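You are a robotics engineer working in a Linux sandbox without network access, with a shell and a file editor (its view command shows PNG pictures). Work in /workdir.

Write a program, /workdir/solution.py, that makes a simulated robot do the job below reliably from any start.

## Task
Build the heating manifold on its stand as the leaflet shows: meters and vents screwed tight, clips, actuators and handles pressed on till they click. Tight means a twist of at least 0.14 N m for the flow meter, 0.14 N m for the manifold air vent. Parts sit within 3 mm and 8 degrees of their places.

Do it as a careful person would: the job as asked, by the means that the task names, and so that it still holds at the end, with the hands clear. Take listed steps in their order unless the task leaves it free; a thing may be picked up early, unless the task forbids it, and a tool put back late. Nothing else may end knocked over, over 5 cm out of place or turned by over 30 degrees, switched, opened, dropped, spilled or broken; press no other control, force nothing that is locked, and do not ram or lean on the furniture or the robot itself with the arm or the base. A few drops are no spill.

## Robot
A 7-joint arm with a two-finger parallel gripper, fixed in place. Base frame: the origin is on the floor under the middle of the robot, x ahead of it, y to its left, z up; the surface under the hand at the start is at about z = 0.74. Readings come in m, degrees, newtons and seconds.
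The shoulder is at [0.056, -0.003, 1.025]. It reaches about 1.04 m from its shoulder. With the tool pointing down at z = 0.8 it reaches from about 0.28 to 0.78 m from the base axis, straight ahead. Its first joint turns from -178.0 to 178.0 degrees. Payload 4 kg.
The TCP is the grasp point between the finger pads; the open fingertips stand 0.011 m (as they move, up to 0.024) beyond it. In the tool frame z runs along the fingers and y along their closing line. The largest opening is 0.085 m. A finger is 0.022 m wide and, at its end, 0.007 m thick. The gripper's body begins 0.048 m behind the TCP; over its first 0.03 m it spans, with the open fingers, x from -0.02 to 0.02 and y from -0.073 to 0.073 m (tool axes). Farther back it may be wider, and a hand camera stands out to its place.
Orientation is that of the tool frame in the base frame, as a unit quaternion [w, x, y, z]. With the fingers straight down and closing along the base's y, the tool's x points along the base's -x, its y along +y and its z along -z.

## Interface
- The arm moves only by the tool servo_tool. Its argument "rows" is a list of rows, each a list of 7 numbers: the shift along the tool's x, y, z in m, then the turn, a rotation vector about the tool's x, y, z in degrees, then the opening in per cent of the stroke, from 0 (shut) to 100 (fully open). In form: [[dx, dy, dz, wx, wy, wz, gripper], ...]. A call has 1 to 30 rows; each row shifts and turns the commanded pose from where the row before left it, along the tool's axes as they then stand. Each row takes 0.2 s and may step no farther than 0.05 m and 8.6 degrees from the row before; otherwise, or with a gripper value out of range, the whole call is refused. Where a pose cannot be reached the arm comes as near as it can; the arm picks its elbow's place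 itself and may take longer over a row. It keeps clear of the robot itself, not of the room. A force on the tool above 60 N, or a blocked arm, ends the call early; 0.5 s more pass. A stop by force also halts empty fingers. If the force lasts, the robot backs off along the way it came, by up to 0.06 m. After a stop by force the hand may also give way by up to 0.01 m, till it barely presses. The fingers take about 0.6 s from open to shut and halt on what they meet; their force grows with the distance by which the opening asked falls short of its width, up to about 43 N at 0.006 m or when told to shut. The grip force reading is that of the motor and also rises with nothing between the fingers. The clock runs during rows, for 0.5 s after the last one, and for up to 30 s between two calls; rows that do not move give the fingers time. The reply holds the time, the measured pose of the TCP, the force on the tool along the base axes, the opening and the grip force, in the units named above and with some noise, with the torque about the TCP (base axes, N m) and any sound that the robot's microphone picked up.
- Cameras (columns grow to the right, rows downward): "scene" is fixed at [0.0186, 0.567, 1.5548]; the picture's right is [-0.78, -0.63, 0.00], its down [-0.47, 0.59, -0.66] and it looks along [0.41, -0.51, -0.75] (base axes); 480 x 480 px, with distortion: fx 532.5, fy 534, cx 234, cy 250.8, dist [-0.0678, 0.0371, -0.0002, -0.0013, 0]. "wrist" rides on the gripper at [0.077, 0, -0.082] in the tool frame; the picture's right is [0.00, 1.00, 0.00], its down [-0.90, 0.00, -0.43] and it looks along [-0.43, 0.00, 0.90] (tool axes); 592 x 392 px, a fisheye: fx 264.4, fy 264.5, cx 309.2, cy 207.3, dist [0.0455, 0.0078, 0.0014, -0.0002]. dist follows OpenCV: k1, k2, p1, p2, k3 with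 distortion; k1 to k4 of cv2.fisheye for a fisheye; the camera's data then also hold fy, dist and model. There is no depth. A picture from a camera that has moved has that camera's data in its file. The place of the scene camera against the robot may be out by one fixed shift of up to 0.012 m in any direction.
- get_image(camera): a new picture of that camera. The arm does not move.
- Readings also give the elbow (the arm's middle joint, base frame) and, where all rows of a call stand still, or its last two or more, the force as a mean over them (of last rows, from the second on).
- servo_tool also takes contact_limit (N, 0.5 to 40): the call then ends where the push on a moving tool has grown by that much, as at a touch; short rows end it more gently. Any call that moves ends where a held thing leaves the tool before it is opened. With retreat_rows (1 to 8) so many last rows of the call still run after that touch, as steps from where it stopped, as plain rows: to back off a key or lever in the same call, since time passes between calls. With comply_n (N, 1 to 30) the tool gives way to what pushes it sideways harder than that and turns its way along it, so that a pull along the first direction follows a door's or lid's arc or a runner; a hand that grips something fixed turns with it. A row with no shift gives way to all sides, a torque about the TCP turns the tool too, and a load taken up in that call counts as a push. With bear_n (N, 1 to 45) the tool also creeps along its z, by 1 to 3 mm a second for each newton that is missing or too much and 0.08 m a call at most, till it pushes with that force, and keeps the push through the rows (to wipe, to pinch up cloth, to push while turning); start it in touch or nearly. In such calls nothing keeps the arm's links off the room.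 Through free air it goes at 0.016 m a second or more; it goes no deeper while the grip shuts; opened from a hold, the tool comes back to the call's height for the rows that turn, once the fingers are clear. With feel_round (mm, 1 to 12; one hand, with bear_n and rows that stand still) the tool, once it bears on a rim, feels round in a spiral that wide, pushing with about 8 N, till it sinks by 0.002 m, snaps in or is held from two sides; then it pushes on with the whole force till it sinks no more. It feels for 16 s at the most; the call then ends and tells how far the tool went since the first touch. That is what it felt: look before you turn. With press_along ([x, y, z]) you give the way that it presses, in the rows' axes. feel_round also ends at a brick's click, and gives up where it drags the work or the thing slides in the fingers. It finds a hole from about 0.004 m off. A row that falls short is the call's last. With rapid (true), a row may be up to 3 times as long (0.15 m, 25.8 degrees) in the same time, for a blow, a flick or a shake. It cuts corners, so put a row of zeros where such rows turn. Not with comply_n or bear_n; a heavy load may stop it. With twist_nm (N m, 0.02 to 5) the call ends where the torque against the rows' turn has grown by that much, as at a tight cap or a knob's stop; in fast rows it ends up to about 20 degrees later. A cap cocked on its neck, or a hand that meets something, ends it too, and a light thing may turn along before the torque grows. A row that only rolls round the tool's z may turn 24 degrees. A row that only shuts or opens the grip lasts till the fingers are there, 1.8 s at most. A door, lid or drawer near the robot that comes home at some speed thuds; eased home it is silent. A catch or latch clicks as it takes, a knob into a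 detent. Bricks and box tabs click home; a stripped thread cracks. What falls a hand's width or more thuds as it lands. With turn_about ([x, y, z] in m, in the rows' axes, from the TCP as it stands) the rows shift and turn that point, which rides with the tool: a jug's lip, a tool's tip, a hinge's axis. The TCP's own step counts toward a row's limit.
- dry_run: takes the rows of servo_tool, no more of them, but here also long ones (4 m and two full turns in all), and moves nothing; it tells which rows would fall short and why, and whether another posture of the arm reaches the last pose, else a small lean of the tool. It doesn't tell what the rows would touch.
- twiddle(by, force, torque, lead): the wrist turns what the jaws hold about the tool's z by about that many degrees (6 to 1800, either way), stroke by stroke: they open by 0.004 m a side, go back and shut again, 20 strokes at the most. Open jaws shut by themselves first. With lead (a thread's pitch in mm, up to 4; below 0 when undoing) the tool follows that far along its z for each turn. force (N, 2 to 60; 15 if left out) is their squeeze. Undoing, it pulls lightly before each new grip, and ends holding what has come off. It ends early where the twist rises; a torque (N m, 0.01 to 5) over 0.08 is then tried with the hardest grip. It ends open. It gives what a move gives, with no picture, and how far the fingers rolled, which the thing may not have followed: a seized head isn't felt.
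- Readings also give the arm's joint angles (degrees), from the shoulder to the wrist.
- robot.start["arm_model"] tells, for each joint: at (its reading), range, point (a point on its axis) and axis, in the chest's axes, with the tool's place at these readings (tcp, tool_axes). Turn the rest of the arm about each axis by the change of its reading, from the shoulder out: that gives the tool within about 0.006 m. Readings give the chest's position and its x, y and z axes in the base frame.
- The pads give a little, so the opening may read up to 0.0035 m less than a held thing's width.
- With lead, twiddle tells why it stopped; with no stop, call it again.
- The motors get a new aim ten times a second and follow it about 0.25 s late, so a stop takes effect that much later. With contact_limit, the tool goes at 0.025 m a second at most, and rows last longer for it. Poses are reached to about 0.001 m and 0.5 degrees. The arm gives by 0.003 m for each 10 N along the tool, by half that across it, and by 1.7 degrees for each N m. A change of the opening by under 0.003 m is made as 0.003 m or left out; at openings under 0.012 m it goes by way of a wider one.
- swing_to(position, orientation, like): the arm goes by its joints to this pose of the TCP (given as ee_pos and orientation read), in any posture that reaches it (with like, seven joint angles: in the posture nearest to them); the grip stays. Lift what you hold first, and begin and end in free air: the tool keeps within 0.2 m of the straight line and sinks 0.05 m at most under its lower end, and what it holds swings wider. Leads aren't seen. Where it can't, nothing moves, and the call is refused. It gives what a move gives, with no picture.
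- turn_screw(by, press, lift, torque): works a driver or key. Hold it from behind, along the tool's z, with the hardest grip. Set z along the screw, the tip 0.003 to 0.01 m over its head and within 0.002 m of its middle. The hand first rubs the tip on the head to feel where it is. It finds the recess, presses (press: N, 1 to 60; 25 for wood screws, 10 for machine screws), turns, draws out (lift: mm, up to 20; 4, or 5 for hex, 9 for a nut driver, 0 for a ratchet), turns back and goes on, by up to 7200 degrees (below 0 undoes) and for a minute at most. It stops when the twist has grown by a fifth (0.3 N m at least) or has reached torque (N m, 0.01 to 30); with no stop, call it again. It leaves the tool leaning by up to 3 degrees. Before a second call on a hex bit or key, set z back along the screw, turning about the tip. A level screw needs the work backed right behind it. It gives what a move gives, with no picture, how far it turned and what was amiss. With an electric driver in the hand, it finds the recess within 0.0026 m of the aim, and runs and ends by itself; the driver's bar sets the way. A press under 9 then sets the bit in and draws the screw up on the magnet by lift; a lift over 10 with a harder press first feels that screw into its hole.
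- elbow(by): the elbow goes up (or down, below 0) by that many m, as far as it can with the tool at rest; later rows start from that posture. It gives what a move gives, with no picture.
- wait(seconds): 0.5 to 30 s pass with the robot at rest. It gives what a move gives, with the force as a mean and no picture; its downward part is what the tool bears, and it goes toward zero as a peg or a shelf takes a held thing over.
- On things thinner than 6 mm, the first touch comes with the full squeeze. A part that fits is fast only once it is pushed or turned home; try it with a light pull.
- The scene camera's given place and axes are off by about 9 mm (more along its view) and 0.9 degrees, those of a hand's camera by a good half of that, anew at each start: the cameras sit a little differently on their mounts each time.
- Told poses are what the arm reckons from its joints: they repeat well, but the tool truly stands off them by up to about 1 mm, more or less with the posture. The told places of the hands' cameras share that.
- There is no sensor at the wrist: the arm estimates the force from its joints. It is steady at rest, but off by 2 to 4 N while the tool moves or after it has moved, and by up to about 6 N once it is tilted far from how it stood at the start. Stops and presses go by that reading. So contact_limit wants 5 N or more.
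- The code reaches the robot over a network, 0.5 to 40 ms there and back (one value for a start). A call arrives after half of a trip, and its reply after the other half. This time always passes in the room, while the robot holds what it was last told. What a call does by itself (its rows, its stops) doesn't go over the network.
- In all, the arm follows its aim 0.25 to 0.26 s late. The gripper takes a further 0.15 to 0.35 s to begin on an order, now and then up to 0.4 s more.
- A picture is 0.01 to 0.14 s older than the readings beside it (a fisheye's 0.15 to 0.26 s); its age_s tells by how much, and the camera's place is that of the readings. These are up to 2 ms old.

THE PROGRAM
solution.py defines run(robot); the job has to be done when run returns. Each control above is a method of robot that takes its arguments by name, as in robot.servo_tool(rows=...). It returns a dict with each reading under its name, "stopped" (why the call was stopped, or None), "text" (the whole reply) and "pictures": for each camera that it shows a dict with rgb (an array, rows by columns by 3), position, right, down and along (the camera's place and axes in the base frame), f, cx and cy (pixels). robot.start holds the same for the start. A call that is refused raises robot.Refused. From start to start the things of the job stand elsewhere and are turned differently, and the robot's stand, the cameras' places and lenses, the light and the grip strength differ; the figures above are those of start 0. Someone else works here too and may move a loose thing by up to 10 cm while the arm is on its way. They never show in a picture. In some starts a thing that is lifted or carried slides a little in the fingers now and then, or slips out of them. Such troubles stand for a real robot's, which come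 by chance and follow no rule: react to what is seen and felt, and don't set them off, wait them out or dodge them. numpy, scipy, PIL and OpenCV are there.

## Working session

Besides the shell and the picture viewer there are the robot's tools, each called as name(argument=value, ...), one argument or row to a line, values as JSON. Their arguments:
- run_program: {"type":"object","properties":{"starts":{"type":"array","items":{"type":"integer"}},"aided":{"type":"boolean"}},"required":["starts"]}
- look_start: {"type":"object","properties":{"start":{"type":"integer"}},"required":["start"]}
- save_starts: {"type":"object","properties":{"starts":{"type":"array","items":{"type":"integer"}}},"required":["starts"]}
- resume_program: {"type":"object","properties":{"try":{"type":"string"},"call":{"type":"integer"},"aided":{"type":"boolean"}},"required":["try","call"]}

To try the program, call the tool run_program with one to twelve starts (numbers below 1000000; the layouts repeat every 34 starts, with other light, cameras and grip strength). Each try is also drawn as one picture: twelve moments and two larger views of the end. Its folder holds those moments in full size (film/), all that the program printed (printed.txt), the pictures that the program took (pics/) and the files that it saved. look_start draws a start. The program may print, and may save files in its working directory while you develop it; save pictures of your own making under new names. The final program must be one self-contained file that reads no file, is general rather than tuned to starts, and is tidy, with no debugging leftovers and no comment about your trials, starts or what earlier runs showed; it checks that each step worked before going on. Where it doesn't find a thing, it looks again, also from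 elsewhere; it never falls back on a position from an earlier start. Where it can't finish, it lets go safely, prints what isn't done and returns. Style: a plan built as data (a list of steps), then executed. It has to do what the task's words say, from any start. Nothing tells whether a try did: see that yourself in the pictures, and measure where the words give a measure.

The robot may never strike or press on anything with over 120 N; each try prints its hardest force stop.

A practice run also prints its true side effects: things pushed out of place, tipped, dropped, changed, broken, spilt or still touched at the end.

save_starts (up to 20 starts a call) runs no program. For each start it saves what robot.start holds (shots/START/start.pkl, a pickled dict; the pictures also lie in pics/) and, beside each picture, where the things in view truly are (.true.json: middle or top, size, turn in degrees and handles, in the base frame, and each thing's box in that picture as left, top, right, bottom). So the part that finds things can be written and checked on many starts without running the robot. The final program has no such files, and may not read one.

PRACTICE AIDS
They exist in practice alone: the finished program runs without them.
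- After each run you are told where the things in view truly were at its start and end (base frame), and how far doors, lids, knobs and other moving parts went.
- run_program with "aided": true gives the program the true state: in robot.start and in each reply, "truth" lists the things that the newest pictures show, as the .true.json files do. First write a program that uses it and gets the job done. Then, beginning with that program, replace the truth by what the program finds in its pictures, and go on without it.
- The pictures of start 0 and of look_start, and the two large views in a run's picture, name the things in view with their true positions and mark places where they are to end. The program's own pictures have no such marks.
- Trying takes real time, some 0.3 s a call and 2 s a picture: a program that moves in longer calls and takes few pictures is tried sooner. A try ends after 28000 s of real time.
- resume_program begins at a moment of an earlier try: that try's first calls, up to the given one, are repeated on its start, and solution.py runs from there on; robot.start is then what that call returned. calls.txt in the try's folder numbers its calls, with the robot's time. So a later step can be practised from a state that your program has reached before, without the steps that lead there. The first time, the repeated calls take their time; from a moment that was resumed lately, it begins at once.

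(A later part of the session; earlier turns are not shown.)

```bash
cd /workdir; cat src/a_geom.py src/d_arm.py
```

```text
import contextlib
import functools
import itertools
from dataclasses import dataclass

import cv2
import numpy as np
from scipy.spatial.transform import Rotation

MM = 0.001
X, Y, Z = np.eye(3)
BENCH = 0.74


# ---------------------------------------------------------------- poses

def unit(v):
    v = np.asarray(v, float)
    return v / (np.linalg.norm(v, axis=-1, keepdims=True) + 1e-12)


def pose(position=(0, 0, 0), axes=np.eye(3)):
    T = np.eye(4)
    T[:3, :3], T[:3, 3] = axes, position
    return T


def shift(x=0.0, y=0.0, z=0.0):
    return pose((x, y, z))


def at(x=0.0, y=0.0, z=0.0):
    """A shift given in mm."""
    return shift(x * MM, y * MM, z * MM)


def turn(axis, degrees):
    return pose(axes=Rotation.from_rotvec(unit(axis) * np.radians(degrees)).as_matrix())


def inverse(T):
    return pose(-T[:3, :3].T @ T[:3, 3], T[:3, :3].T)


def apply(T, points):
    return np.asarray(points) @ T[:3, :3].T + T[:3, 3]


def nudged(T, twist, about):
    """T shifted by twist[:3] and turned by twist[3:] (radians) about a point."""
    R = Rotation.from_rotvec(twist[3:]).as_matrix()
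    return pose(about + twist[:3] - R @ about, R) @ T


def angle(a, b):
    return float(np.degrees(np.arccos(np.clip(unit(a) @ unit(b), -1, 1))))


def heading(v):
    return float(np.degrees(np.arctan2(v[1], v[0])))


def wrap(degrees):
    return (degrees + 180) % 360 - 180


def ramp(x, low, high):
    return np.clip((x - low) / (high - low), 0, 1)


# ---------------------------------------------------------------- shapes

# How a material looks against the bench: two chroma values, (R-B)/sum and (R-G)/sum, and the log of its lightness;
# then the spread of its saturation, of its hue and of its lightness.
MATERIALS = {
    "bench": (0, 0, -0.06, 0.013, 0.005, 0.15),
    "steel": (0.02, 0.011, -0.22, 0.055, 0.009, 0.4),
    "white": (0.005, 0.002, 0.48, 0.02, 0.005, 0.27),
    "paper": (0.02, 0.005, 0.55, 0.025, 0.006, 0.28),
    "grey": (0.001, 0.003, -0.15, 0.018, 0.005, 0.34),
    "shade": (0.008, 0.004, -0.4, 0.018, 0.005, 0.22),
    "black": (0.011, 0.006, -0.85, 0.018, 0.005, 0.4),
    "wood": (0.18, 0.083, -0.04, 0.034, 0.007, 0.28),
    "brass": (0.23, 0.076, -0.3, 0.09, 0.014, 0.42),
    "red": (0.3, 0.285, -0.36, 0.14, 0.012, 0.27),
    "blue": (-0.23, -0.06, -0.28, 0.1, 0.012, 0.25),
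    "hole": (0.22, 0.09, -0.85, 0.1, 0.014, 0.5),
    "vague": (np.nan,) * 6,
}
MATERIAL_INDEX = {name: i for i, name in enumerate(MATERIALS)}
MATERIAL_LOOKS = np.array(list(MATERIALS.values()))
VAGUE, FLOOR = MATERIAL_INDEX["vague"], len(MATERIALS)


class Solid:
    """A convex prism or frustum, given in mm: an outline swept from low to high along an axis."""

    def __init__(self, material, outline, low, high, axis="z", taper=1.0):
        outline = np.array(outline, float)
        n, middle = len(outline), outline.mean(0)
        ends = [np.c_[outline, np.full(n, low)], np.c_[middle + (outline - middle) * taper, np.full(n, high)]]
        self.material = MATERIAL_INDEX[material]
        self.corners = v = np.vstack(ends)[:, {"x": [2, 0, 1], "y": [0, 2, 1], "z": [0, 1, 2]}[axis]] * MM
        i = np.arange(n)
        j = (i + 1) % n
        along = np.eye(3)["xyz".index(axis)]
        normals = unit(np.vstack([np.cross(v[j] - v[i], v[i + n] - v[i]), along, along]))
        anchors = v[np.r_[i, 0, n]]
        self.normals = normals * np.sign(((anchors - v.mean(0)) * normals).sum(1))[:, None]
        self.offsets = (self.normals * anchors).sum(1)
        self.edges = v[np.r_[np.c_[i, j], np.c_[i + n, j + n], np.c_[j, j + n]]]
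        self.sides = self.normals[np.r_[np.c_[i, i * 0 + n], np.c_[i, i * 0 + n + 1], np.c_[i, j]]]
        self.centre = v.mean(0)
        self.radius = np.linalg.norm(v - self.centre, axis=1).max()


def box(material, x, y, z):
    """Each extent is (low, high), or one number for a half width about zero."""
    (x0, x1), (y0, y1), (z0, z1) = [(-e, e) if np.isscalar(e) else sorted(e) for e in (x, y, z)]
    return Solid(material, [(x0, y0), (x1, y0), (x1, y1), (x0, y1)], z0, z1)


def rod(material, diameter, low, high, at=(0, 0), axis="z", sides=24, spin=0, taper=1.0):
    """A cylinder, or with six sides a hexagon whose diameter is across the flats."""
    flat = np.cos(np.pi / sides)
    radius = diameter / 2 / (flat if sides == 6 else (1 + flat) / 2)
    a = np.arange(sides) * 2 * np.pi / sides + np.radians(spin)
    return Solid(material, np.c_[np.cos(a), np.sin(a)] * radius + at, low, high, axis, taper)


class Shape:
    """A union of convex solids."""

    def __init__(self, solids):
        self.solids = solids
        self.corners = np.vstack([s.corners for s in solids])
        self.edges = np.vstack([s.edges for s in solids])
        self.sides = np.vstack([s.sides for s in solids])
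        self.sharp = (self.sides[:, 0] * self.sides[:, 1]).sum(1) < 0.9
        self.centre = (self.corners.min(0) + self.corners.max(0)) / 2
        self.radius = np.linalg.norm(self.corners - self.centre, axis=1).max()

    def outside(self, points):
        """How far each point is outside the shape, at least."""
        return np.min([(points @ s.normals.T - s.offsets).max(-1) for s in self.solids], 0)

    @functools.lru_cache(None)
    def skin(self, spacing_mm):
        """Points all over the surface, the sharp edges among them."""
        spacing, found = spacing_mm * MM, []
        for s in self.solids:
            found += [np.linspace(a, b, int(np.linalg.norm(b - a) / spacing) + 2) for a, b in s.edges]
        for s in self.solids:
            sides = [np.linspace(a, b, int((b - a) / spacing) + 2) for a, b in zip(s.corners.min(0), s.corners.max(0))]
            grid = np.stack(np.meshgrid(*sides), -1).reshape(-1, 3)
            height = grid @ s.normals.T - s.offsets
            near = (height.max(1) < 1e-6) & (height.max(1) > -spacing * 0.7)
            found.append(grid[near] - s.normals[height[near].argmax(1)] * height[near].max(1, keepdims=True))
        points = np.vstack(found)
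        points = points[self.outside(points) > -0.5 * MM]
        return points[np.unique(np.floor(points / spacing * 1.4 + 0.01), axis=0, return_index=True)[1]]

    def facets(self):
        """Points spread evenly over the surface, with normals and materials; rare materials have longer normals."""
        rng, found = np.random.default_rng(0), []
        for way in unit(np.array([v for v in itertools.product((-1, 0, 1), repeat=3) if any(v)])):
            origin = self.centre + way * self.radius * 30
            across = np.linalg.svd(way[None])[2][1:]
            rays = unit(self.centre + rng.uniform(-1, 1, (600, 2)) @ across * self.radius - origin)
            depth, material, normal = self.cast(origin, rays)
            k = np.isfinite(depth) & (material != VAGUE)
            found.append(np.c_[origin + rays[k] * depth[k, None], normal[k], material[k]])
        found = rng.permutation(np.vstack(found))[:6000]
        chosen, far = [], np.full(len(found), np.inf)
        for _ in range(int(150 + 1500 * self.radius)):
            chosen.append(found[far.argmax()])
            far = np.minimum(far, np.linalg.norm((found - chosen[-1])[:, :6] * np.repeat([1, 2 * MM], 3), axis=1))
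        chosen = np.array(chosen, np.float32)
        material = chosen[:, 6].astype(int)
        weight = np.float32(np.maximum(np.bincount(material) / len(chosen), 0.06)[material, None] ** -0.5)
        return chosen[:, :3], chosen[:, 3:6] * weight * 4 / weight.sum(), material

    def ridges(self):
        """Points spread along the outer edges: places, directions, the normals on both sides, and sharpness."""
        length = np.linalg.norm(self.edges[:, 1] - self.edges[:, 0], axis=1)
        length *= np.concatenate([np.full(len(s.edges), s.material != VAGUE) for s in self.solids])
        marks = (np.arange(900) + 0.5) / 900 * length.sum()
        k = np.searchsorted(np.cumsum(length), marks)
        along = self.edges[k, 1] - self.edges[k, 0]
        points = self.edges[k, 1] - along * ((np.cumsum(length)[k] - marks) / length[k])[:, None]
        outer = np.all([self.outside(points + (self.sides[k, i] - 0.3 * self.sides[k, 1 - i]) * 0.5 * MM) > 0 for i in (0, 1)], 0)
        keep = np.nonzero(outer)[0]
        keep = keep[::int(self.sharp[k[keep]].sum() / (120 + 1000 * self.radius)) + 1]
        return np.float32(points[keep]), np.float32(unit(along[keep])), np.float32(self.sides[k[keep]]), self.sharp[k[keep]]

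    def cast(self, origin, rays):
        """Distance along each unit ray to the first solid (inf: none), its material and its normal there."""
        depth, material, normal = np.full(len(rays), np.inf), np.zeros(len(rays), int), np.zeros_like(rays)
        for s in self.solids:
            to = s.centre - origin
            k = np.nonzero(to @ to - np.maximum(rays @ to, 0) ** 2 < s.radius ** 2)[0]
            if len(k):
                slope = rays[k] @ s.normals.T + 1e-12
                t = (s.offsets - s.normals @ origin) / slope
                entries = np.where(slope < 0, t, 0)
                enter = entries.max(1)
                first = (enter < np.where(slope > 0, t, np.inf).min(1)) & (enter < depth[k])
                k = k[first]
                depth[k], material[k], normal[k] = enter[first], s.material, s.normals[entries[first].argmax(1)]
        return depth, material, normal


# ---------------------------------------------------------------- the arm's postures

SHOULDER, UPPER_ARM, FOREARM, WRIST_TO_TCP = np.array([0.06, 0, 1.0248]), 0.4208, 0.3144, 0.3095
JOINT_LOW, JOINT_HIGH = np.array([[-175, -126, -175, 6, -175, -117, -175], [175, 126, 175, 145, 175, 117, 175]])
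FLANGE = np.diag([-1.0, -1, 1])
MAST = np.array([-0.11, 0.14])
DOWN = turn(X, 180)


def spun(axis, radians):
    K, a = np.cross(np.eye(3), axis), np.asarray(radians)[..., None, None]
    return np.eye(3) + np.sin(a) * K + (1 - np.cos(a)) * (K @ K)


def tool_and_forearm(joints):
    """Tool poses, and points along the forearm, for an array of joint angles."""
    q = np.radians(joints).T
    upper = spun(Z, q[0]) @ spun(Y, q[1])
    fore = upper @ spun(Z, -q[2]) @ spun(Y, q[3])
    hand = fore @ spun(Z, -q[4]) @ spun(Y, q[5]) @ spun(Z, -q[6]) @ FLANGE
    forearm = (SHOULDER + UPPER_ARM * upper[:, :, 2])[:, None] + np.linspace(0, FOREARM, 8)[:, None] * fore[:, None, :, 2]
    T = np.tile(np.eye(4), (len(joints), 1, 1))
    T[:, :3, :3], T[:, :3, 3] = hand, forearm[:, -1] + WRIST_TO_TCP * hand[:, :, 2]
    return T, forearm


def clear_of_mast(forearm):
    return np.linalg.norm(forearm[..., :2] - MAST, axis=-1).min(-1) > 0.172


def postures(tools):
    """Joint angles that reach each tool pose, one set per place of the elbow, and how awkward each is (inf: no)."""
    swivel, shoulder, wrist = np.array(list(itertools.product(range(-45, 46, 15), (1, -1), (1, -1)))).T
    to = (tools[:, :3, 3] - WRIST_TO_TCP * tools[:, :3, 2] - SHOULDER)[:, None]
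    d, u = np.linalg.norm(to, axis=-1), unit(to)
    up = unit(Z - u * u[..., 2:])
    lift = np.arccos(((UPPER_ARM ** 2 + d * d - FOREARM ** 2) / (2 * UPPER_ARM * d)).clip(-1, 1))[..., None]
    s = np.radians(swivel)[:, None]
    e = u * np.cos(lift) + np.sin(lift) * (up * np.cos(s) + np.cross(u, up) * np.sin(s))
    q1, q2 = np.arctan2(shoulder * e[..., 1], shoulder * e[..., 0]), shoulder * np.arccos(e[..., 2].clip(-1, 1))
    upper = spun(Z, q1) @ spun(Y, q2)
    f = np.einsum("nkji,nkj->nki", upper, to - e * UPPER_ARM)
    q3 = -np.arctan2(f[..., 1], f[..., 0])
    q4 = np.arccos(((d * d - UPPER_ARM ** 2 - FOREARM ** 2) / (2 * UPPER_ARM * FOREARM)).clip(-1, 1)) + 0 * q3
    M = (upper @ spun(Z, -q3) @ spun(Y, q4)).swapaxes(-1, -2) @ (tools[:, None, :3, :3] @ FLANGE)
    q5, q6 = -np.arctan2(wrist * M[..., 1, 2], wrist * M[..., 0, 2]), wrist * np.arccos(M[..., 2, 2].clip(-1, 1))
    q = np.degrees(np.stack([q1, q2, q3, q4, q5, q6, -np.arctan2(wrist * M[..., 2, 1], -wrist * M[..., 2, 0])], -1))
    room = np.minimum(q - JOINT_LOW, JOINT_HIGH - q).min(-1)
    cost = np.abs(swivel) / 45 + np.abs(q[..., 2]) / 120 + (np.abs(q[..., 4]) / 130) ** 2 + 2 * ramp(-room, -22, -4) ** 2
    forearm = SHOULDER + np.linspace(e * UPPER_ARM, to, 5, axis=-2)
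    return q, np.where((room > 4) & (e[..., 0] > -0.15) & clear_of_mast(forearm), cost, np.inf)


def plumb_postures(tools, rise):
    """The best posture at each tool pose that also serves for a straight move up by rise, and its awkwardness."""
    (q, low), (above, high) = postures(tools), postures(shift(z=rise) @ tools)
    cost = np.where(np.abs(above - q).max(-1) < 60, np.maximum(low, high), np.inf)
    best = np.arange(len(tools)), cost.argmin(1)
    return q[best], cost[best]


def nearest_posture(tool, joints):
    q, cost = (a[0] for a in postures(tool[None]))
    cost = cost + np.abs(q - joints).sum(1) / 40
    return q[cost.argmin()] if np.isfinite(cost.min()) else None


# ---------------------------------------------------------------- the hand and what is in its way

STROKE = 0.085
HOVER = 0.05                            # how far over a thing the fingers open and shut


def fingertip(width):
    """How far the fingertips stand beyond the TCP."""
    return float(np.interp(width, [0, 0.021, 0.042, 0.06, 0.085], [0.024, 0.0235, 0.0215, 0.018, 0.011]))


@functools.lru_cache(None)
def finger_shapes(width_mm):
    """The fingers and the links behind them."""
    h, tip, wide = width_mm / 2, fingertip(width_mm * MM) / MM, 61 + 12 * width_mm / 85
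    finger = [(h, tip), (h + 7, tip), (h + 13.5, tip - 12), (h + 13.5, tip - 42), (h, tip - 42)]
    link = [(h + 2, tip - 39), (h + 16, tip - 39), (h + 32, tip - 48), (wide, -62), (wide, -85), (4, -85), (4, -55)]
    link = cv2.convexHull(np.float32(link))[:, 0]
    return [Shape([Solid("vague", np.array(side) * (k, 1), -half, half, "x") for k in (1, -1)])
            for side, half in ((finger, 11), (link, 19.5))]


@functools.lru_cache(None)
def hand_in_view(width_mm):
    """All that the hand may hide from its camera."""
    h, tip = width_mm / 2, fingertip(width_mm * MM) / MM
    pads = [box("vague", 13, (k * (h - 1), k * (h + 13)), (tip - 45, tip + 1)) for k in (1, -1)]
    return [*finger_shapes(width_mm), Shape(pads + [box("vague", 21, 44, (-90, -44))])]


HAND_BODY = Shape([box("vague", 21, 42, (-100, -48)), rod("vague", 80, -140, -85, sides=12),
                   rod("vague", 96, -350, -140, sides=12), box("vague", (-55, -30), 19, (-122, -82)),
                   box("vague", (30, 100), 16, (-116, -80)), box("vague", (35, 82), 48, (-167, -138))])


@functools.lru_cache(None)
def hand_points(narrow_mm, wide_mm):
    """Points on the fingers and on the rest of the hand, as it opens from one width to the other."""
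    (fingers, links), (open_fingers, open_links) = finger_shapes(narrow_mm), finger_shapes(wide_mm)
    return (np.vstack([fingers.skin(4), open_fingers.skin(4)]),
            np.vstack([links.skin(12), open_links.skin(6), HAND_BODY.skin(14)]))


def lowest_of_hand(tools, width):
    """For each tool pose, the height of the hand's lowest point."""
    corners = np.vstack([shape.corners for shape in (*finger_shapes(round(width / MM)), HAND_BODY)])
    return (tools[:, 2, :3] @ corners.T).min(1) + tools[:, 2, 3]


class Terrain:
    """The height of the highest thing over each spot of the bench, and the tool poses at which something went wrong."""
    CELL, CORNER, SIZE = 0.002, np.array([-0.2, -1.1]), (750, 1100)

    def __init__(self, bodies, mishaps=()):
        self.heights, self.swollen, self.mishaps = np.full(self.SIZE, BENCH, np.float32), {}, mishaps
        for shape, T in bodies:
            for solid in shape.solids:
                cells = self.cells(apply(T, solid.corners))
                (i0, j0), (i1, j1) = np.min(cells, 1), np.max(cells, 1) + 1
                xy = np.stack(np.mgrid[i0:i1, j0:j1], -1) * self.CELL + self.CORNER
                n = solid.normals @ T[:3, :3].T
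                z = (solid.offsets + n @ T[:3, 3] + 0.5 * MM - xy @ n[:, :2].T) / np.where(abs(n[:, 2]) < 1e-6, 1e-6, n[:, 2])
                upper = n[:, 2] > -1e-6
                top = z[..., upper].min(-1)
                patch = self.heights[i0:i1, j0:j1]
                np.maximum(patch, np.where(top >= z[..., ~upper].max(-1), top, 0), out=patch)

    def cells(self, points):
        return tuple(((points[..., k] - self.CORNER[k]) / self.CELL + 0.5).astype(int).clip(0, self.SIZE[k] - 1) for k in (0, 1))

    def under(self, points, margin_mm=0):
        """The greatest height within a margin of each point."""
        if margin_mm not in self.swollen:
            n = int(margin_mm * MM / self.CELL) * 2 + 1
            tenths = np.int16(self.heights / (0.1 * MM) + 0.5)
            self.swollen[margin_mm] = cv2.dilate(tenths, cv2.getStructuringElement(cv2.MORPH_ELLIPSE, (n, n)))
        return self.swollen[margin_mm][self.cells(points)] * np.float32(0.1 * MM)

    def gap(self, tools, points, margin_mm):
        """For each tool pose, how far points that ride with it stay above all things within a margin."""
        placed = points.astype(np.float32) @ np.float32(tools[:, :3, :3]).swapaxes(1, 2) + np.float32(tools[:, None, :3, 3])
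        return (placed[..., 2] - self.under(placed, margin_mm)).min(1)

    def arm_clear(self, joints):
        forearm = tool_and_forearm(joints)[1]
        return ((forearm[..., 2] - self.under(forearm, 60)).min(1) > 0.06) & clear_of_mast(forearm)

    def strain(self, tools, narrow, wide, rise=0.06):
        """How tight and awkward it is to lower the hand to each pose (inf: it can't be done), and its joint angles."""
        fingers, body = hand_points(round(narrow / MM), round(wide / MM))
        cost, joints = np.full(len(tools), np.inf), np.zeros((len(tools), 7))
        k = np.arange(len(tools))
        for points, margin, least in ((fingers[::25], 2, 1.2), (body[::25], 2, 3), (fingers, 2, 1.2), (body, 2, 3)):
            k = k[self.gap(tools[k], points, margin) > least * MM]
        between = np.array(list(itertools.product((-0.011, 0, 0.011), np.linspace(-wide / 2, wide / 2, 15), [fingertip(0)])))
        k = k[self.gap(shift(z=HOVER) @ tools[k], between, 4) > 3 * MM]
        if len(k):
            joints[k], cost[k] = plumb_postures(tools[k], rise)
            k = k[np.isfinite(cost[k])]
        if len(k):
            cost[k] += np.where(self.arm_clear(joints[k]), 0, np.inf)
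            high, round_about = tools[k].copy(), self.under(tools[k, :3, 3], 60)
            high[:, 2, 3] = np.maximum(high[:, 2, 3], np.maximum(BENCH + 0.18, round_about + 0.07))
            cost[k] += np.where(round_about > BENCH + 0.08, 4, 2) * np.isinf(postures(high)[1].min(1))
            for points, margin, least, weight in ((body[::3], 4, 4, 2), (body[::3], 8, 7, 1.5), (body[::3], 14, 14, 0.5),
                                                  (fingers, 4, 1, 1.5), (fingers, 8, 1, 0.5)):
                cost[k] += weight * (self.gap(tools[k], points, margin) < least * MM)
        for tool in self.mishaps:
            cost += (np.abs(tools - tool)[:, :2] * (1, 1, 1, 12) < 0.35).all((1, 2))
        return cost, joints


# ---------------------------------------------------------------- moving

NO_LOAD = np.zeros((0, 3))


class Setback(Exception):
    """Something did not go as planned; the step is tried anew from what the cameras then show."""


TROUBLES = Setback, ValueError, IndexError, cv2.error       # also a sum that does not work out is a setback


class Arm:
    def __init__(self, robot):
        self.robot, self.heard, self.popped, self.load = robot, "", False, NO_LOAD
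        self.read(robot.start)
        self.aim, self.bound_for, self.opening = self.tool, self.tool, self.width

    def read(self, reply):
        w, x, y, z = reply["orientation"]
        self.tool = pose(reply["ee_pos"], Rotation.from_quat([x, y, z, w]).as_matrix())
        self.joints, self.force = np.array(reply["joint angles"]), np.array(reply["contact_force"])
        self.width, self.squeeze = reply["gripper_width"], reply["gripper_force"]
        sounds = "".join(line for line in reply["text"].split("\n") if line.startswith("heard"))
        self.heard, self.popped = self.heard + sounds, self.popped or "pop" in sounds
        return reply

    def order(self, control, **arguments):
        try:
            return self.read(control(**arguments))
        except self.robot.Refused as refusal:
            raise Setback(str(refusal)) from None

    def rows(self, steps, **options):
        grip = float(np.clip(self.opening / STROKE * 100, 0, 100))
        return self.order(self.robot.servo_tool, rows=[[*map(float, step), grip] for step in steps], **options)

    def hold(self, count=2, **options):
        return self.rows([np.zeros(6)] * count, **options)

    def jaws(self, opening):
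        self.opening = opening
        self.hold(2)

    def move(self, goal, step=0.03, **options):
        """Straight to a pose. Returns why it was stopped, or None."""
        way = goal[:3, 3] - self.aim[:3, 3]
        spin = Rotation.from_matrix(self.aim[:3, :3].T @ goal[:3, :3]).as_rotvec()
        n = int(np.clip(max(np.linalg.norm(way) / step, np.degrees(np.linalg.norm(spin)) / 6) + 1, 1, 29))
        axes = self.aim[:3, :3] @ Rotation.from_rotvec(np.outer(np.arange(n), spin / n)).as_matrix()
        steps = [np.r_[way / n @ R, np.degrees(spin / n)] for R in axes]
        stopped = self.rows(steps + [np.zeros(6)], **options)["stopped"]
        astray = np.linalg.norm(self.tool[:3, 3] - goal[:3, 3]) > 3 * MM
        self.aim = self.tool if stopped or astray else goal
        if "left the tool" in (stopped or ""):
            raise Setback(stopped)
        return stopped

    def rise(self, height, step=0.015):
        goal = shift(z=height) @ self.tool
        self.move(shift(z=height) @ self.aim, step)
        if goal[2, 3] - self.tool[2, 3] > 4 * MM:
            self.move(goal, step)

    def settle(self, goal):
        """To a nearby pose in free air, as exactly as the joints' steps allow."""
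        self.move(goal, 0.01)
        for _ in range(5):
            miss = goal[:3, 3] - self.tool[:3, 3]
            if np.linalg.norm(miss[:2]) < 0.35 * MM and abs(miss[2]) < MM:
                return
            if np.linalg.norm(miss) > 4 * MM:
                raise Setback("the hand does not get to its place")
            self.move(pose(0.7 * miss) @ self.aim)

    def lower(self, depth, force=7):
        """Straight down till it touches, by depth at the most. Returns whether it touched."""
        return bool(self.move(shift(z=-depth) @ self.aim, 0.003, contact_limit=force))

    def swing(self, goal, joints, splits=2):
        """By the joints to a pose; a long way, or one that is refused, is taken in halves."""
        if np.abs(joints - self.joints).max() < 170:
            x, y, z, w = Rotation.from_matrix(goal[:3, :3]).as_quat()
            with contextlib.suppress(self.robot.Refused):
                reply = self.read(self.robot.swing_to(position=goal[:3, 3].tolist(), orientation=[w, x, y, z], like=joints.tolist()))
                self.aim = self.tool if reply["stopped"] else goal
                if reply["stopped"]:
                    raise Setback(reply["stopped"])
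                return
        if not splits:
            raise Setback("the arm can't swing there")
        middle = (self.joints + joints) / 2
        self.swing(tool_and_forearm(middle[None])[0][0], middle, splits - 1)
        self.swing(goal, joints, splits - 1)

    def swing_clear(self, terrain, start, end, snug):
        """Whether the joints may go straight from start to end; snug (0 to 2) allows less room near both ends."""
        joints = np.linspace(start, end, int(np.abs(end - start).max() / (1 if snug else 2.5)) + 3)
        tools = tool_and_forearm(joints)[0]
        p = tools[:, :3, 3]
        chord = unit(p[-1] - p[0])
        if p[:, 2].min() < min(p[0, 2], p[-1, 2]) - 0.04 or np.linalg.norm(np.cross(p - p[0], chord), axis=1).max() > 0.17:
            return False
        fingers, body = hand_points(round(self.width / MM), round(self.width / MM))
        points = np.vstack([fingers[::12], body[::5], self.load])
        away = np.minimum(np.linalg.norm(p - p[0], axis=1), np.linalg.norm(p - p[-1], axis=1))
        level = np.minimum(snug, (away < 0.07) * 1 + (away < 0.04))
        return terrain.arm_clear(joints)[level < 2].all() and all((terrain.gap(tools[level == i], points, margin) > least * MM).all()
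                                                                  for i, (margin, least) in enumerate(((24, 18), (8, 10), (2, 3))))

    def way(self, terrain, start, end, snug, splits=2):
        """The postures by which the joints may go from start to end, or none; split where the tool would dip or swing wide."""
        if self.swing_clear(terrain, start, end, snug):
            return [end]
        middle = (start + end) / 2
        first, tool, last = tool_and_forearm(np.array([start, middle, end]))[0]
        bulge = (tool - (first + last) / 2)[:3, 3]
        if snug == 2 and splits and bulge[2] > -0.005 and np.linalg.norm(bulge) > 0.15:
            stop = middle
        else:
            stop = nearest_posture(shift(z=0.01 - bulge[2]) @ tool, middle) if splits and bulge[2] < -0.005 else None
        if stop is None or np.abs(stop - middle).max() > 40:
            return []
        there = self.way(terrain, start, stop, snug, splits - 1)
        onward = there and self.way(terrain, stop, end, snug, splits - 1)
        return onward and there + onward

    def ladder(self, terrain, tool, joints):
        """Costs, poses and postures at which a swing may begin or end: over a pose, or aslant where the reach ends."""
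        rungs, inward = [(0, tool, joints)], unit((SHOULDER - tool[:3, 3]) * (1, 1, 0))
        for way in (Z, Z + inward, Z - inward):
            last = joints
            for height in np.arange(1, 8 if way is Z else 5) * 0.04:
                q = nearest_posture(pose(way * height) @ tool, last)
                if q is None or np.abs(q - last).max() > 50 or way is not Z and not self.swing_clear(terrain, last, q, 1):
                    break
                rungs.append((height * np.linalg.norm(way), pose(way * height) @ tool, last := q))
            if len(rungs) > 5:
                break
        return rungs

    def beyond(self, rungs):
        """Postures higher than a ladder goes, with the tool turned outward so that the wrist need not bend so far."""
        _, top, joints = max(rungs, key=lambda rung: rung[1][2, 3])
        for lift, tilt in ((0.06, 12), (0.12, 24)) if top[2, 3] < BENCH + 0.25 else ():
            tool = pose(top[:3, 3] + Z * lift) @ turn(np.cross(top[:3, 3] - SHOULDER, Z), tilt) @ pose(axes=top[:3, :3])
            if (q := nearest_posture(tool, joints)) is not None:
                yield q

    def route(self, terrain, goal, joints):
        """The lowest free way to a pose: where to rise to, the postures to swing through, and where that ends."""
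        starts, ends = self.ladder(terrain, self.tool, self.joints), self.ladder(terrain, goal, joints)
        here, there = (heading(T[:3, 3] - WRIST_TO_TCP * T[:3, 2] - SHOULDER) for T in (self.tool, goal))
        stops = [np.array([here + s * (there - here), *posture, self.joints[6] + s * (joints[6] - self.joints[6])])
                 for posture in ((25, 0, 95, 0, 60), (35, 0, 65, 0, 80), (12, 0, 85, 0, 83)) for s in (0.5, 1, 0)]
        stops += [*self.beyond(starts), *self.beyond(ends)]
        for snug in range(3):
            for (_, up, start), (_, down, end) in sorted(itertools.product(starts, ends), key=lambda pair: (
                    pair[0][0] + pair[1][0] + 2 * max(pair[0][1][2, 3], pair[1][1][2, 3]))):
                if way := self.way(terrain, start, end, snug):
                    return up, way, down
            out = [(cost, up, way) for q in stops for cost, up, start in starts if (way := self.way(terrain, start, q, snug))]
            back = [(cost, down, [q] + way) for q in stops for cost, down, end in ends if (way := self.way(terrain, q, end, snug))]
            for (_, up, first), (_, down, last) in sorted(itertools.product(out, back), key=lambda pair: (
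                    pair[0][0] + pair[1][0] + np.abs(pair[0][2][-1] - pair[1][2][0]).sum() / 200)):
                if self.swing_clear(terrain, first[-1], last[0], snug):
                    return up, first + last[first[-1] is last[0]:], down
        keep('noway', terrain.heights.astype(np.float16), self.tool, self.joints, self.width, self.load, goal, joints)  # DBG
        raise Setback("no free way for the arm")

    def travel(self, terrain, goal, joints):
        """Up as far as needed, across by the joints, and down."""
        self.bound_for, joints = goal, nearest_posture(goal, joints)
        if joints is None:
            raise Setback("a place is out of reach")
        for _ in range(5):
            up, way, down = self.route(terrain, goal, joints)
            if up is self.tool:
                break
            self.move(pose((up - self.tool)[:3, 3]) @ self.aim, 0.025)
        else:
            raise Setback("the hand does not get high enough")
        for q in way[:-1]:
            self.swing(tool_and_forearm(q[None])[0][0], q)
        self.swing(down, way[-1])
        if down is not goal and (stopped := self.move(goal, 0.02)):
            raise Setback(stopped)
```

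```bash
cd /workdir; cat src/e_plan.py; cat src/h_hand.py
```

```text
# ---------------------------------------------------------------- choosing grasps and places

MOST_LEAN = 58
PLAY = 6 * MM
ATTITUDES = np.array([turn(Z, way) @ turn(Y, lean) @ turn(Z, roll - way) @ DOWN for lean in (0, 18, 36)
                      for way in range(0, 360, 45 if lean else 360) for roll in range(0, 360, 30)])


@dataclass
class Grasp:
    """The tool's pose in the part's frame, the part's width there, and how the hand gets to it where the part lies."""
    G: np.ndarray
    width: float
    cost: float
    opening: float = 0.0
    joints: np.ndarray = None


@dataclass
class Move:
    """A grasp, and the pose to which the part is taken with it."""
    grasp: Grasp
    T: np.ndarray
    joints: np.ndarray
    cost: float


@functools.lru_cache(None)
def grasp_table(kind):
    """All grasps that the part's own shape allows: tool poses, widths, costs and a number shared by those much alike."""
    rows = []
    for rank, (axis, point, width) in enumerate(kind.grips):
        side = X if axis is Z else np.cross(axis, -Z)
        fingers, links = finger_shapes(round(width + 3))
        skin, tip = kind.shape.skin(4), fingertip(width * MM) / MM
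        for pitch, roll in itertools.product(range(0, 360, 5), (0, 180)):
            attitude = at(*point) @ pose(axes=np.c_[side, axis, np.cross(side, axis)]) @ turn(Y, pitch) @ turn(Z, roll)
            for depth, offset in itertools.product((3, 5, 8, 12), (0, -3, 3, -6, 6)):
                G = attitude @ at(offset, 0, depth - tip)
                inside = apply(inverse(G), skin)
                if inside[:, 2].min() > -0.04 and fingers.outside(inside).min() > 0 and links.outside(inside).min() > 0:
                    cost = 0.15 * rank + 3 / min(depth, 11 - abs(offset)) + 0.03 * abs(offset) - 0.01 * depth
                    rows.append((G, width * MM, cost, hash((pitch, roll, width, pitch == 0 and point[2] - depth)) % 10 ** 12))
    G, width, cost, attitude = (np.array(column) for column in zip(*rows))
    n = max(kind.spins // 2, 1)
    return ((spins_of(kind, np.eye(4))[:n, None] @ G).reshape(-1, 4, 4), np.tile(width, n), np.tile(cost, n),
            (attitude * n + np.arange(n)[:, None]).ravel().astype(int))


def lean_of(axes):
    """The angle between the tool's z and straight down, for an array of poses."""
    return np.degrees(np.arccos(-axes[..., 2, 2].clip(-1, 1)))


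def grasps(thing, terrain, rest=np.eye(4), lean=MOST_LEAN, most=16):
    """The best ways to pick a thing up that let the hand lean by lean at most once the thing is turned to a rest."""
    G, width, cost, attitude = grasp_table(thing.kind)
    k = np.nonzero(-G[:, :3, 2] @ rest[2, :3] > np.cos(np.radians(lean + 1)))[0]
    floor = apply(rest, thing.kind.shape.corners)[:, 2].min() + 1.3 * MM
    for w in set(width):
        k = k[(width[k] != w) | (lowest_of_hand(rest @ G[k], w) > floor)]
    tools, after = thing.T @ G[k], rest @ G[k]
    cost = cost[k] + (lean_of(tools) / 80) ** 2 + (lean_of(after) / 80) ** 2 + 2 * np.abs(tools[:, 2, 1]) + 2 * np.abs(after[:, 2, 1])
    order = np.argsort(cost)
    order = order[(lean_of(tools[order]) < MOST_LEAN) & (np.abs(tools[order, 2, 1]) < 0.55)]
    found = {}
    for batch in np.array_split(order, len(order) // 800 + 1):
        for w, play in itertools.product(set(width[k[batch]]), (PLAY, PLAY * 0.6)):
            some = np.array([i for i in batch[width[k[batch]] == w] if attitude[k[i]] not in found], int)
            strain, joints = terrain.strain(tools[some], w, w + 2 * play)
            for j in np.argsort(strain + cost[some])[:np.isfinite(strain).sum()]:
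                i = some[j]
                found.setdefault(attitude[k[i]], Grasp(G[k[i]], w, cost[i] + strain[j] + (play < PLAY), w + 2 * play, joints[j]))
        if len(found) >= 2 * most:
            break
    return sorted(found.values(), key=lambda grasp: grasp.cost)[:most]


def moves(picks, goals, costs, terrain):
    """The ways to take the part to one of the goal poses with one of the grasps, the best first."""
    found = []
    for grasp in picks:
        tools = goals @ grasp.G
        k = np.nonzero((lean_of(tools) < MOST_LEAN) & (np.abs(tools[:, 2, 1]) < 0.55))[0]
        strain, joints = terrain.strain(tools[k], grasp.width, grasp.width + PLAY * 1.4)
        total = grasp.cost + strain + costs[k] + np.abs(joints - grasp.joints).sum(1) / 600
        found += [Move(grasp, goals[k[i]], joints[i], total[i]) for i in np.nonzero(np.isfinite(total))[0]]
    return sorted(found, key=lambda move: move.cost)


def spins_of(kind, T):
    return np.array([T @ turn(Z, 360 * k / kind.spins) for k in range(kind.spins)])


def levelled(kind, T):
    """The same pose of a round part, but named so that its x is level; a ring's z points up."""
    if kind is RING and T[2, 2] < -0.5:
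        T = T @ pose(kind.shape.centre) @ UPSIDE_DOWN @ pose(-kind.shape.centre)
    return T @ turn(Z, -heading((T[2, 1], T[2, 0]))) if kind.spins > 2 and abs(T[2, 2]) < 0.8 else T


def free_spots(stand, terrain):
    """Bare places on the bench, beside the stand and in easy reach, and how unhandy each is."""
    grid = np.array(list(itertools.product(np.arange(-0.48, 0.49, 0.04), np.arange(-0.16, 0.17, 0.04), [0])))
    spots = apply(stand, grid[np.abs(grid[:, 0]) > 0.22])
    reach = np.linalg.norm((spots - SHOULDER)[:, :2], axis=1)
    cost = (np.abs(reach - 0.52) / 0.14) ** 2 + (terrain.under(spots, 60) > BENCH + MM)
    good = (terrain.under(spots, 44) < BENCH + MM) & (reach < 0.7)
    return spots[good], cost[good]


def move_to_seat(thing, seat, terrain):
    picks = grasps(thing, terrain, lean=0, most=40) if thing.kind.stands else grasps(thing, terrain)
    goals = spins_of(thing.kind, seat)
    return next(iter(moves(picks, goals, np.zeros(len(goals)), terrain)), None)


def move_to_bench(thing, picks, rest, stand, terrain, will_do=lambda thing: True):
    """The best move with one of the grasps to a free spot, in a rest, from which the thing will do."""
    spots, costs = free_spots(stand, terrain)
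    costs = costs + 2 * np.linalg.norm(spots - thing.centre, axis=1)
    yaws, tried = range(0, 360, 30), []
    for batch in np.array_split(np.argsort(costs), len(spots) // 12 + 1) if picks else ():
        goals = np.array([thing.kind.resting(rest, spot, yaw) for spot in spots[batch] for yaw in yaws]).reshape(-1, 4, 4)
        for move in moves(picks, goals, np.repeat(costs[batch], len(yaws)), terrain):
            if terrain.gap(move.T[None], thing.kind.shape.skin(10), 14)[0] < -2 * MM:
                continue
            if not any(np.abs(move.T[:3, :3] - T[:3, :3]).max() < 0.1 and np.abs(move.T - T)[:3, 3].max() < 0.07 for T in tried):
                if will_do(Thing(thing.kind, move.T)):
                    return move
                tried.append(move.T)
                if len(tried) > 30:
                    return None
    return None


def move_aside(thing, stand, later, picks=None, terrain=None):
    """A move to a spot that is free in a later terrain, with given grasps or with those that the present one allows."""
    moves_by_rest = (move_to_bench(thing, picks or grasps(thing, terrain, rest), rest, stand, later) for rest in thing.kind.rests)
    return next(filter(None, moves_by_rest), None)


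def move_toward_seat(thing, seat, stand, terrain):
    """A move that leaves the thing where one move fewer takes it to its seat: stood upright, or laid more handily."""
    def move(what, rest, will_do):
        return move_to_bench(what, grasps(what, terrain, rest), rest, stand, terrain, will_do)

    first, *others = thing.kind.rests
    if thing.kind.stands and not move(thing, first, bool):
        return next(filter(None, (move(thing, rest, lambda there: move(there, first, bool)) for rest in others)), None)
    return move(thing, first, lambda there: move_to_seat(there, seat, terrain))


def pushes(thing, way, terrain, whole):
    """The cost, the tool's first pose and the joint angles of the best pushes of a thing along a way with the shut fingertips."""
    points, ahead = apply(thing.T, thing.kind.shape.skin(4)), unit(way)
    to, aside = points - thing.centre, np.cross(ahead, Z)
    tips = ATTITUDES @ shift(z=-fingertip(0))
    tips[:, 2, 3] += points[:, 2].min() + 3 * MM - lowest_of_hand(tips, 0)
    for gap, off in itertools.product((0.013, 0.019, 0.026, 0.034), (0, -0.008, 0.008)):
        rear = thing.centre + aside * off + ahead * (to @ ahead)[np.abs(to @ aside - off) < 0.011].min()
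        tools = shift(*(rear - ahead * gap)[:2]) @ tips
        cost, joints = whole.strain(tools, 0, 0)
        k = np.nonzero(np.isfinite(cost))[0]
        for share in (0.35, 0.7, 1):
            cost[k] += terrain.strain(pose((way + ahead * (gap - 6 * MM)) * share) @ tools[k], 0, 0)[0] / 3
        cost += lean_of(tools) / 30 + np.abs(tools[:, :3, 0] @ ahead) + 50 * gap + 150 * abs(off)
        yield cost.min(), tools[cost.argmin()], joints[cost.argmin()]


def way_to_push(thing, stand, terrain, whole):
    """How to push a thing to where it can be picked up: the tool's first pose, its joint angles, and the way.

    If there is no free way, it may glance off a low edge."""
    points = apply(thing.T, thing.kind.shape.skin(4))
    core = points - unit((points - thing.centre) * (1, 1, 0)) * 2.5 * MM
    front = min(-0.22, apply(inverse(stand), thing.centre)[1] - MM)
    for edge, length in itertools.product((2.5 * MM, 12.5 * MM), (0.02, 0.04, 0.07, 0.1)) if thing.on_bench else ():
        found = []
        for direction in range(0, 360, 30):
            way = apply(turn(Z, direction), stand[:3, 0] * length)
            path = np.array([pose(way * share) for share in np.linspace(0.1, 1, 10)])
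            there = Thing(thing.kind, path[-1] @ thing.T)
            x, y, _ = apply(inverse(stand), there.centre)
            if abs(x) < 0.58 and front < y < 0.36 and terrain.gap(path, core, 0).min() > -edge:
                picks = grasps(there, terrain, there.T, most=4)
                if len(picks) == 4:
                    cost, tool, joints = min(pushes(thing, way, terrain, whole), key=lambda push: push[0])
                    found += [(cost + picks[-1].cost, tool, joints, way)] if np.isfinite(cost) else []
        if found:
            return min(found, key=lambda push: push[0])[1:]
    return None


# ---------------------------------------------------------------- picking up and setting down

TIGHT = 0.2                             # N m
GENTLY, SLACK = 3 * MM, 8               # how far under its width a small part is gripped; the least force of a grip (N)


class Stuck(Setback):
    """A part stays where it is under a light pull."""


class Load:
    """What the fingers hold, with its pose H in the tool frame. Where its edges showed as it was gripped tells how it slides."""

    def __init__(self, thing, width, H, view, bodies):
        self.thing, self.width, shape = thing, width, thing.kind.shape
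        others = [*bodies, *((fingers, view.tool) for fingers in finger_shapes(round(view.width / MM)))]
        if lean_of(view.tool) < 15:
            H = self.as_seen(H, view, lambda _: others)
        points, pixels, normals, change, _ = outline(shape, view.tool @ H, view, others, 1.5)
        offsets, scores = edge_profiles(view, pixels, normals, 0 * change, 2.5)
        plain = scores[:, 0] > 0.15
        self.points, self.normals = apply(inverse(view.tool @ H), points[plain]), normals[plain]
        self.H, self.bias, self.down = H, normals[plain] * offsets[plain, :1], -view.tool[2, :3]

    def as_seen(self, H, view, others):
        """H, or where the picture plainly shows the thing to stand along the pads."""
        def tried(offset, play):
            T = view.tool @ at(offset) @ H
            return fit(self.thing.kind.shape, T, [view], (play, 0.35, 0, 0, 0, 0), others, (5, 3), view.tool[:3, :3])

        T, support = max((tried(offset, 0.35) for offset in (0, -3, 3, -6, 6)), key=lambda result: result[1])
        log('  grip', self.thing.kind.name, round(tried(0, 0)[1], 2), round(support, 2), round((inverse(view.tool) @ T - H)[0, 3] / MM, 1)) if support > tried(0, 0)[1] + 0.1 else 0  # DBG
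        return shift((inverse(view.tool) @ T - H)[0, 3]) @ H if support > tried(0, 0)[1] + 0.2 else H

    def traced(self, view, H, play):
        """The pose near H in which the edges show again, and the share of them that do. play: how unsure H is."""
        pads, gone = Z * fingertip(self.width) * 0.7, np.zeros(3)
        stiffness = len(self.points) / 40 / (play * np.array([MM, MM, np.radians(2)])) ** 2
        for reach in (5, 3):
            points = apply(view.tool @ H, self.points)
            pixels = view.project(points)
            gain = np.stack([((view.project(points + e * 1e-4) - pixels) * self.normals).sum(1) / 1e-4 for e in view.tool[:3, :3].T], 1)
            J = np.c_[gain[:, 0], gain[:, 2], np.cross(apply(H, self.points) - pads, gain)[:, 1]]
            profiles = edge_profiles(view, pixels + self.bias, self.normals, np.zeros((len(points), 3)), reach)
            x, support = agree(J, *profiles, stiffness, -gone, reach / 2)
            H, gone = nudged(H, np.array([x[0], 0, x[1], 0, x[2], 0]), pads), gone + x
        return H, float(support.mean())

    def follow(self, view):
        """Bring the pose up to date, if the picture plainly shows that the load has slid down or turned."""
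        if len(self.points) < 20:
            return
        pads, down = Z * fingertip(self.width) * 0.7, -view.tool[2, :3]
        slides = [unit(way * (1, 0, 1)) * MM * length for way in (down, self.down) for length in (0, 2.5, 5, 7.5, 10)]
        before, best = self.H, self.traced(view, self.H, 0.1)[1] + 0.05
        still = best - 0.05  # DBG
        for slide, swing in itertools.product(np.unique(np.round(slides, 4), axis=0), (0, -8, 8, -16, 16)):
            H, support = self.traced(view, nudged(before, np.r_[slide, Y * np.radians(swing)], pads), 0.7)
            support -= 0.006 * (np.linalg.norm(slide) / MM + abs(swing))
            if support > best:
                self.H, best = H, support
        self.down = down
        kind = self.thing.kind  # DBG
        log('  inhand', kind.name, len(self.points), round(still, 2), *([] if self.H is before else ['SLID', round(best, 2), np.round((apply(self.H @ inverse(before), pads) - pads) / MM, 1), np.round(Rotation.from_matrix((self.H @ inverse(before))[:3, :3]).as_rotvec(degrees=True)[1], 1)]))  # DBG
        keep('inhand', kind.name, before, self.H, self.width)  # DBG


class Hand:
    def __init__(self, arm, scene):
        self.arm, self.scene, self.load = arm, scene, None

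    def reach_round(self, thing, grasp):
        """Bring the open fingers round a thing, after a last look at it."""
        arm, scene = self.arm, self.scene
        arm.travel(scene.terrain(), shift(z=HOVER) @ thing.T @ grasp.G, grasp.joints)
        arm.jaws(grasp.opening)
        now = scene.rejudged(thing, [scene.study(scene.view())])
        moved = np.linalg.norm(apply(now.T, grasp.G[:3, 3]) - apply(thing.T, grasp.G[:3, 3]))
        log('  hover', thing.kind.name, round(now.sure, 2), round(now.seen, 2), np.round((now.centre - thing.centre) / MM, 1), round(angle(now.T[:3, 0], thing.T[:3, 0]), 1))  # DBG
        if now.sure < GONE / 2 and now.seen > 0.3 and thing.on_bench or now.sure > GONE and moved > 6 * MM:
            raise Setback(f"the {thing.kind.name} is not where it was")
        if now.sure > GONE:
            thing.T = now.T
        goal = thing.T @ grasp.G
        arm.settle(shift(z=0.03) @ goal)
        if arm.lower(0.03) and arm.tool[2, 3] > goal[2, 3] + 3 * MM:
            raise Setback("the fingers meet something")
        arm.hold()

    def grip(self, opening):
        """Close the fingers to an opening, and all the way if they are slack there."""
        self.arm.jaws(opening)
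        self.arm.hold(2)
        if opening and self.arm.squeeze < SLACK:
            self.grip(0)

    def pick(self, thing, grasp):
        arm, small = self.arm, thing.kind in SMALL_PARTS
        self.reach_round(thing, grasp)
        x, _, z = (inverse(arm.tool) @ thing.T @ grasp.G)[:3, 3]
        self.grip(grasp.width - GENTLY if small and thing.on_bench else 0)
        if not -5 * MM < arm.width - grasp.width < 3 * MM:
            if arm.width < 3 * MM:
                self.scene.missed(thing)
            arm.jaws(grasp.opening)
            raise Setback(f"the fingers did not close well on the {thing.kind.name}")
        self.load = Load(thing, grasp.width, shift(x, 0, z) @ inverse(grasp.G), self.scene.view(), self.scene.bodies(thing))
        keep('grip', thing.kind.name, self.load.H, self.scene.mount)  # DBG
        arm.load = apply(self.load.H, thing.kind.shape.skin(10))
        self.scene.forget(thing)
        pull, step = (6, 0.7 * MM) if small and not thing.on_bench else (20, 5 * MM)
        if arm.move(shift(z=0.015) @ arm.aim, step, contact_limit=pull) and not self.slipped():
            self.let_go(thing.T)
            raise Stuck(f"the {thing.kind.name} is stuck")
        self.check_load()
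        arm.rise(0.04)
        self.check_load()

    def slipped(self):
        if self.arm.opening and self.arm.squeeze < SLACK:
            self.grip(self.arm.opening)
        return self.arm.width < self.load.width - 7 * MM

    def check_load(self):
        if self.slipped():
            raise Setback(f"the {self.load.thing.kind.name} has slipped out")

    def look_at_load(self):
        """See how the load sits between the fingers now. Returns the view."""
        view = self.scene.view()
        self.check_load()
        self.load.follow(view)
        self.arm.load = apply(self.load.H, self.load.thing.kind.shape.skin(10))
        return view

    def carry(self, T, joints, height):
        """Take the load to a height over a pose. Returns a view from there."""
        self.arm.travel(self.scene.terrain(), shift(z=height + 0.01) @ T @ inverse(self.load.H), joints)
        return self.look_at_load()

    def lower_to(self, T, height, beyond):
        """Lower the load from a height over a pose till it bears, or that far beyond. Returns how far over the pose it stays."""
        goal = T @ inverse(self.load.H)
        width = self.load.width
        if np.isinf(self.scene.terrain().strain((shift(z=3 * MM) @ goal)[None], width, width + PLAY)[0][0]):
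            raise Setback("the hand has no room there, as it now holds the part")
        self.arm.settle(shift(z=height) @ goal)
        touched = self.arm.lower(height + beyond)
        self.arm.hold(3)
        self.check_load()
        log('  set', self.load.thing.kind.name, touched, np.round((self.arm.tool - goal)[:3, 3] / MM, 1), self.arm.force, self.arm.heard)  # DBG
        return self.arm.tool[2, 3] - goal[2, 3]

    def let_go(self, T):
        """Leave the load in a pose, and lift the hand off it."""
        thing = self.load.thing
        self.arm.jaws(self.load.width + PLAY * 1.4)
        self.arm.hold(2)
        thing.T, self.load, self.arm.load = T, None, NO_LOAD
        self.scene.things.append(thing)
        self.arm.rise(0.06, 0.012)

    def put_down(self, T, joints):
        self.carry(T, joints, 0.025)
        if self.lower_to(T, 0.02, 0.012) > 8 * MM:
            raise Setback("something is in the way on the bench")
        self.let_go(T)

    def shift_thing(self, thing, move):
        self.pick(thing, move.grasp)
        self.put_down(move.T, move.joints)
        thing.tries = 0

    def push(self, thing, tool, joints, way):
        """Slide a thing along with the shut fingertips."""
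        arm = self.arm
        arm.jaws(0)
        self.scene.mishaps.append(tool)
        arm.travel(self.scene.terrain(), shift(z=HOVER) @ tool, joints)
        arm.settle(shift(z=0.025) @ tool)
        if not arm.lower(0.025) or arm.tool[2, 3] < tool[2, 3] + 2 * MM:
            leads, skin = np.outer(np.arange(40) * MM, unit(way)), apply(thing.T, thing.kind.shape.skin(4))
            lead = leads[(finger_shapes(0)[0].outside(apply(inverse(tool), skin - leads[:, None])).min(1) < 0).argmax()]
            arm.move(pose(lead + way + Z * MM) @ arm.aim, 0.004, contact_limit=12)
            thing.T = pose((arm.tool - tool)[:3, 3] * (1, 1, 0) - lead) @ thing.T
            arm.move(pose(-unit(way) * 3 * MM) @ arm.aim)
        arm.rise(0.06, 0.01)

    def feel_in(self):
        """Let the load feel round for its hole. Returns how far it sank."""
        arm, before = self.arm, self.arm.tool[2, 3]
        arm.hold(10, bear_n=8, feel_round=3, press_along=(-arm.tool[2, :3]).tolist())
        arm.aim = arm.tool
        arm.hold(2)
        return before - arm.tool[2, 3]

    def bear_down(self, thing):
        """Press on a part with the shut fingertips, harder and harder, till it clicks. Returns whether they met it."""
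        arm, rolls = self.arm, (90, 270) if thing.kind in HANDLES.values() else (0, 90, 180, 270)
        top = apply(thing.T, Z * (1 - thing.kind.shape.cast(Z, -Z[None])[0][0])) + Z * fingertip(0)
        tools = np.array([pose(top) @ turn(Z, heading(thing.T[:3, 0]) + roll) @ DOWN for roll in rolls])
        cost, joints = self.scene.terrain(thing).strain(shift(z=3 * MM) @ tools, 0, 0)
        k = (cost + np.abs(joints - arm.joints).sum(1) / 400).argmin()
        if np.isinf(cost[k]):
            raise Setback(f"no room to press the {thing.kind.name}")
        arm.jaws(0)
        arm.travel(self.scene.terrain(), shift(z=0.025) @ tools[k], joints[k])
        arm.settle(shift(z=0.015) @ tools[k])
        arm.lower(0.021, 6)
        met = arm.tool[2, 3] > tools[k, 2, 3] - 4 * MM
        log('  touch', thing.kind.name, np.round((arm.tool - tools[k])[:3, 3] / MM, 1))  # DBG
        for force in range(15, 46, 6):
            if met and "snap" not in arm.heard and "pop" not in arm.heard:
                arm.hold(8, bear_n=force)
        log('  press', thing.kind.name, np.round((arm.tool - tools[k])[:3, 3] / MM, 1), arm.force, arm.heard)  # DBG
        arm.rise(0.06)
        return met

    def press(self, thing):
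        """Press a part on. A click after a pop may be that of another part, and does not count."""
        if not self.bear_down(thing):
            self.scene.forget(thing)
            raise Setback(f"the {thing.kind.name} is not on its seat")
        if "snap" not in self.arm.heard or "pop" in self.arm.heard:
            raise Setback(f"the {thing.kind.name} does not click")

    def screw(self, thing):
        """Turn a part in from above till the twist tells that it is tight."""
        arm, terrain = self.arm, self.scene.terrain(thing)
        ways = grasps(thing, terrain, lean=0)
        tight = [np.isinf(terrain.strain(np.array([thing.T @ at(z=-5) @ way.G @ turn(Z, roll) for roll in (-45, -20, 20, 45)]),
                                         way.width, way.width + 0.01)[0]).sum() for way in ways]
        if not ways:
            raise Setback(f"no room to turn the {thing.kind.name}")
        way = ways[np.argmin(tight)]
        self.reach_round(thing, way)
        z = arm.tool[2, 3]  # DBG
        for _ in range(4):
            stopped = arm.order(arm.robot.twiddle, by=1080, force=15, torque=TIGHT, lead=1.5)["stopped"]
            if stopped:
                break
        log('  screw', thing.kind.name, min(tight), stopped, round((arm.tool[2, 3] - z) / MM, 1), arm.heard)  # DBG
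        arm.aim = arm.tool
        arm.jaws(way.width + PLAY * 1.4)
        arm.hold(2)
        arm.rise(0.06, 0.012)
        if "torque asked" not in (stopped or ""):
            raise Setback(f"the {thing.kind.name} does not get tight")

    def lay_down(self):
        """Leave the load on a free spot of the bench, in whichever rest the present grip allows."""
        scene, load = self.scene, self.load
        self.look_at_load()
        held = [Grasp(inverse(load.H), load.width, 0, joints=self.arm.joints)]
        moves_by_drop = (move_aside(load.thing, at(z=drop) @ scene.stand.T, scene.terrain(), held) for drop in (0, 3, 7, 15))
        move = next(filter(None, moves_by_drop), None)
        if move is None:
            raise Setback(f"no place to lay the {load.thing.kind.name} down")
        self.put_down(move.T, move.joints)

    def back_off(self):
        self.arm.aim = self.arm.tool
        if self.arm.tool[2, 3] < self.scene.terrain().under(self.arm.tool[:3, 3], 44) + 0.07:
            self.arm.rise(0.05, 0.01)

    def stand_clear(self):
        self.scene.look_at(self.scene.stand.centre, 0.4)

    def recover(self, seats):
        """After a setback: rise clear, lay down what the fingers still hold, or look for it, also on the seats."""
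        arm, scene = self.arm, self.scene
        for _ in range(3):
            if not (self.load and self.slipped()):
                scene.mishaps += [arm.bound_for, arm.tool]
            self.back_off()
            if self.load and not self.slipped():
                with contextlib.suppress(*TROUBLES):
                    self.lay_down()
            if not self.load:
                return
            if self.slipped():
                break
        else:
            arm.lower(arm.tool[2, 3] - BENCH)
            if not self.slipped():
                return self.let_go(arm.tool @ self.load.H)
            self.back_off()
        kind, self.load, arm.load = self.load.thing.kind, None, NO_LOAD
        scene.search_for(kind, np.r_[arm.tool[:2, 3], BENCH], seats)
```

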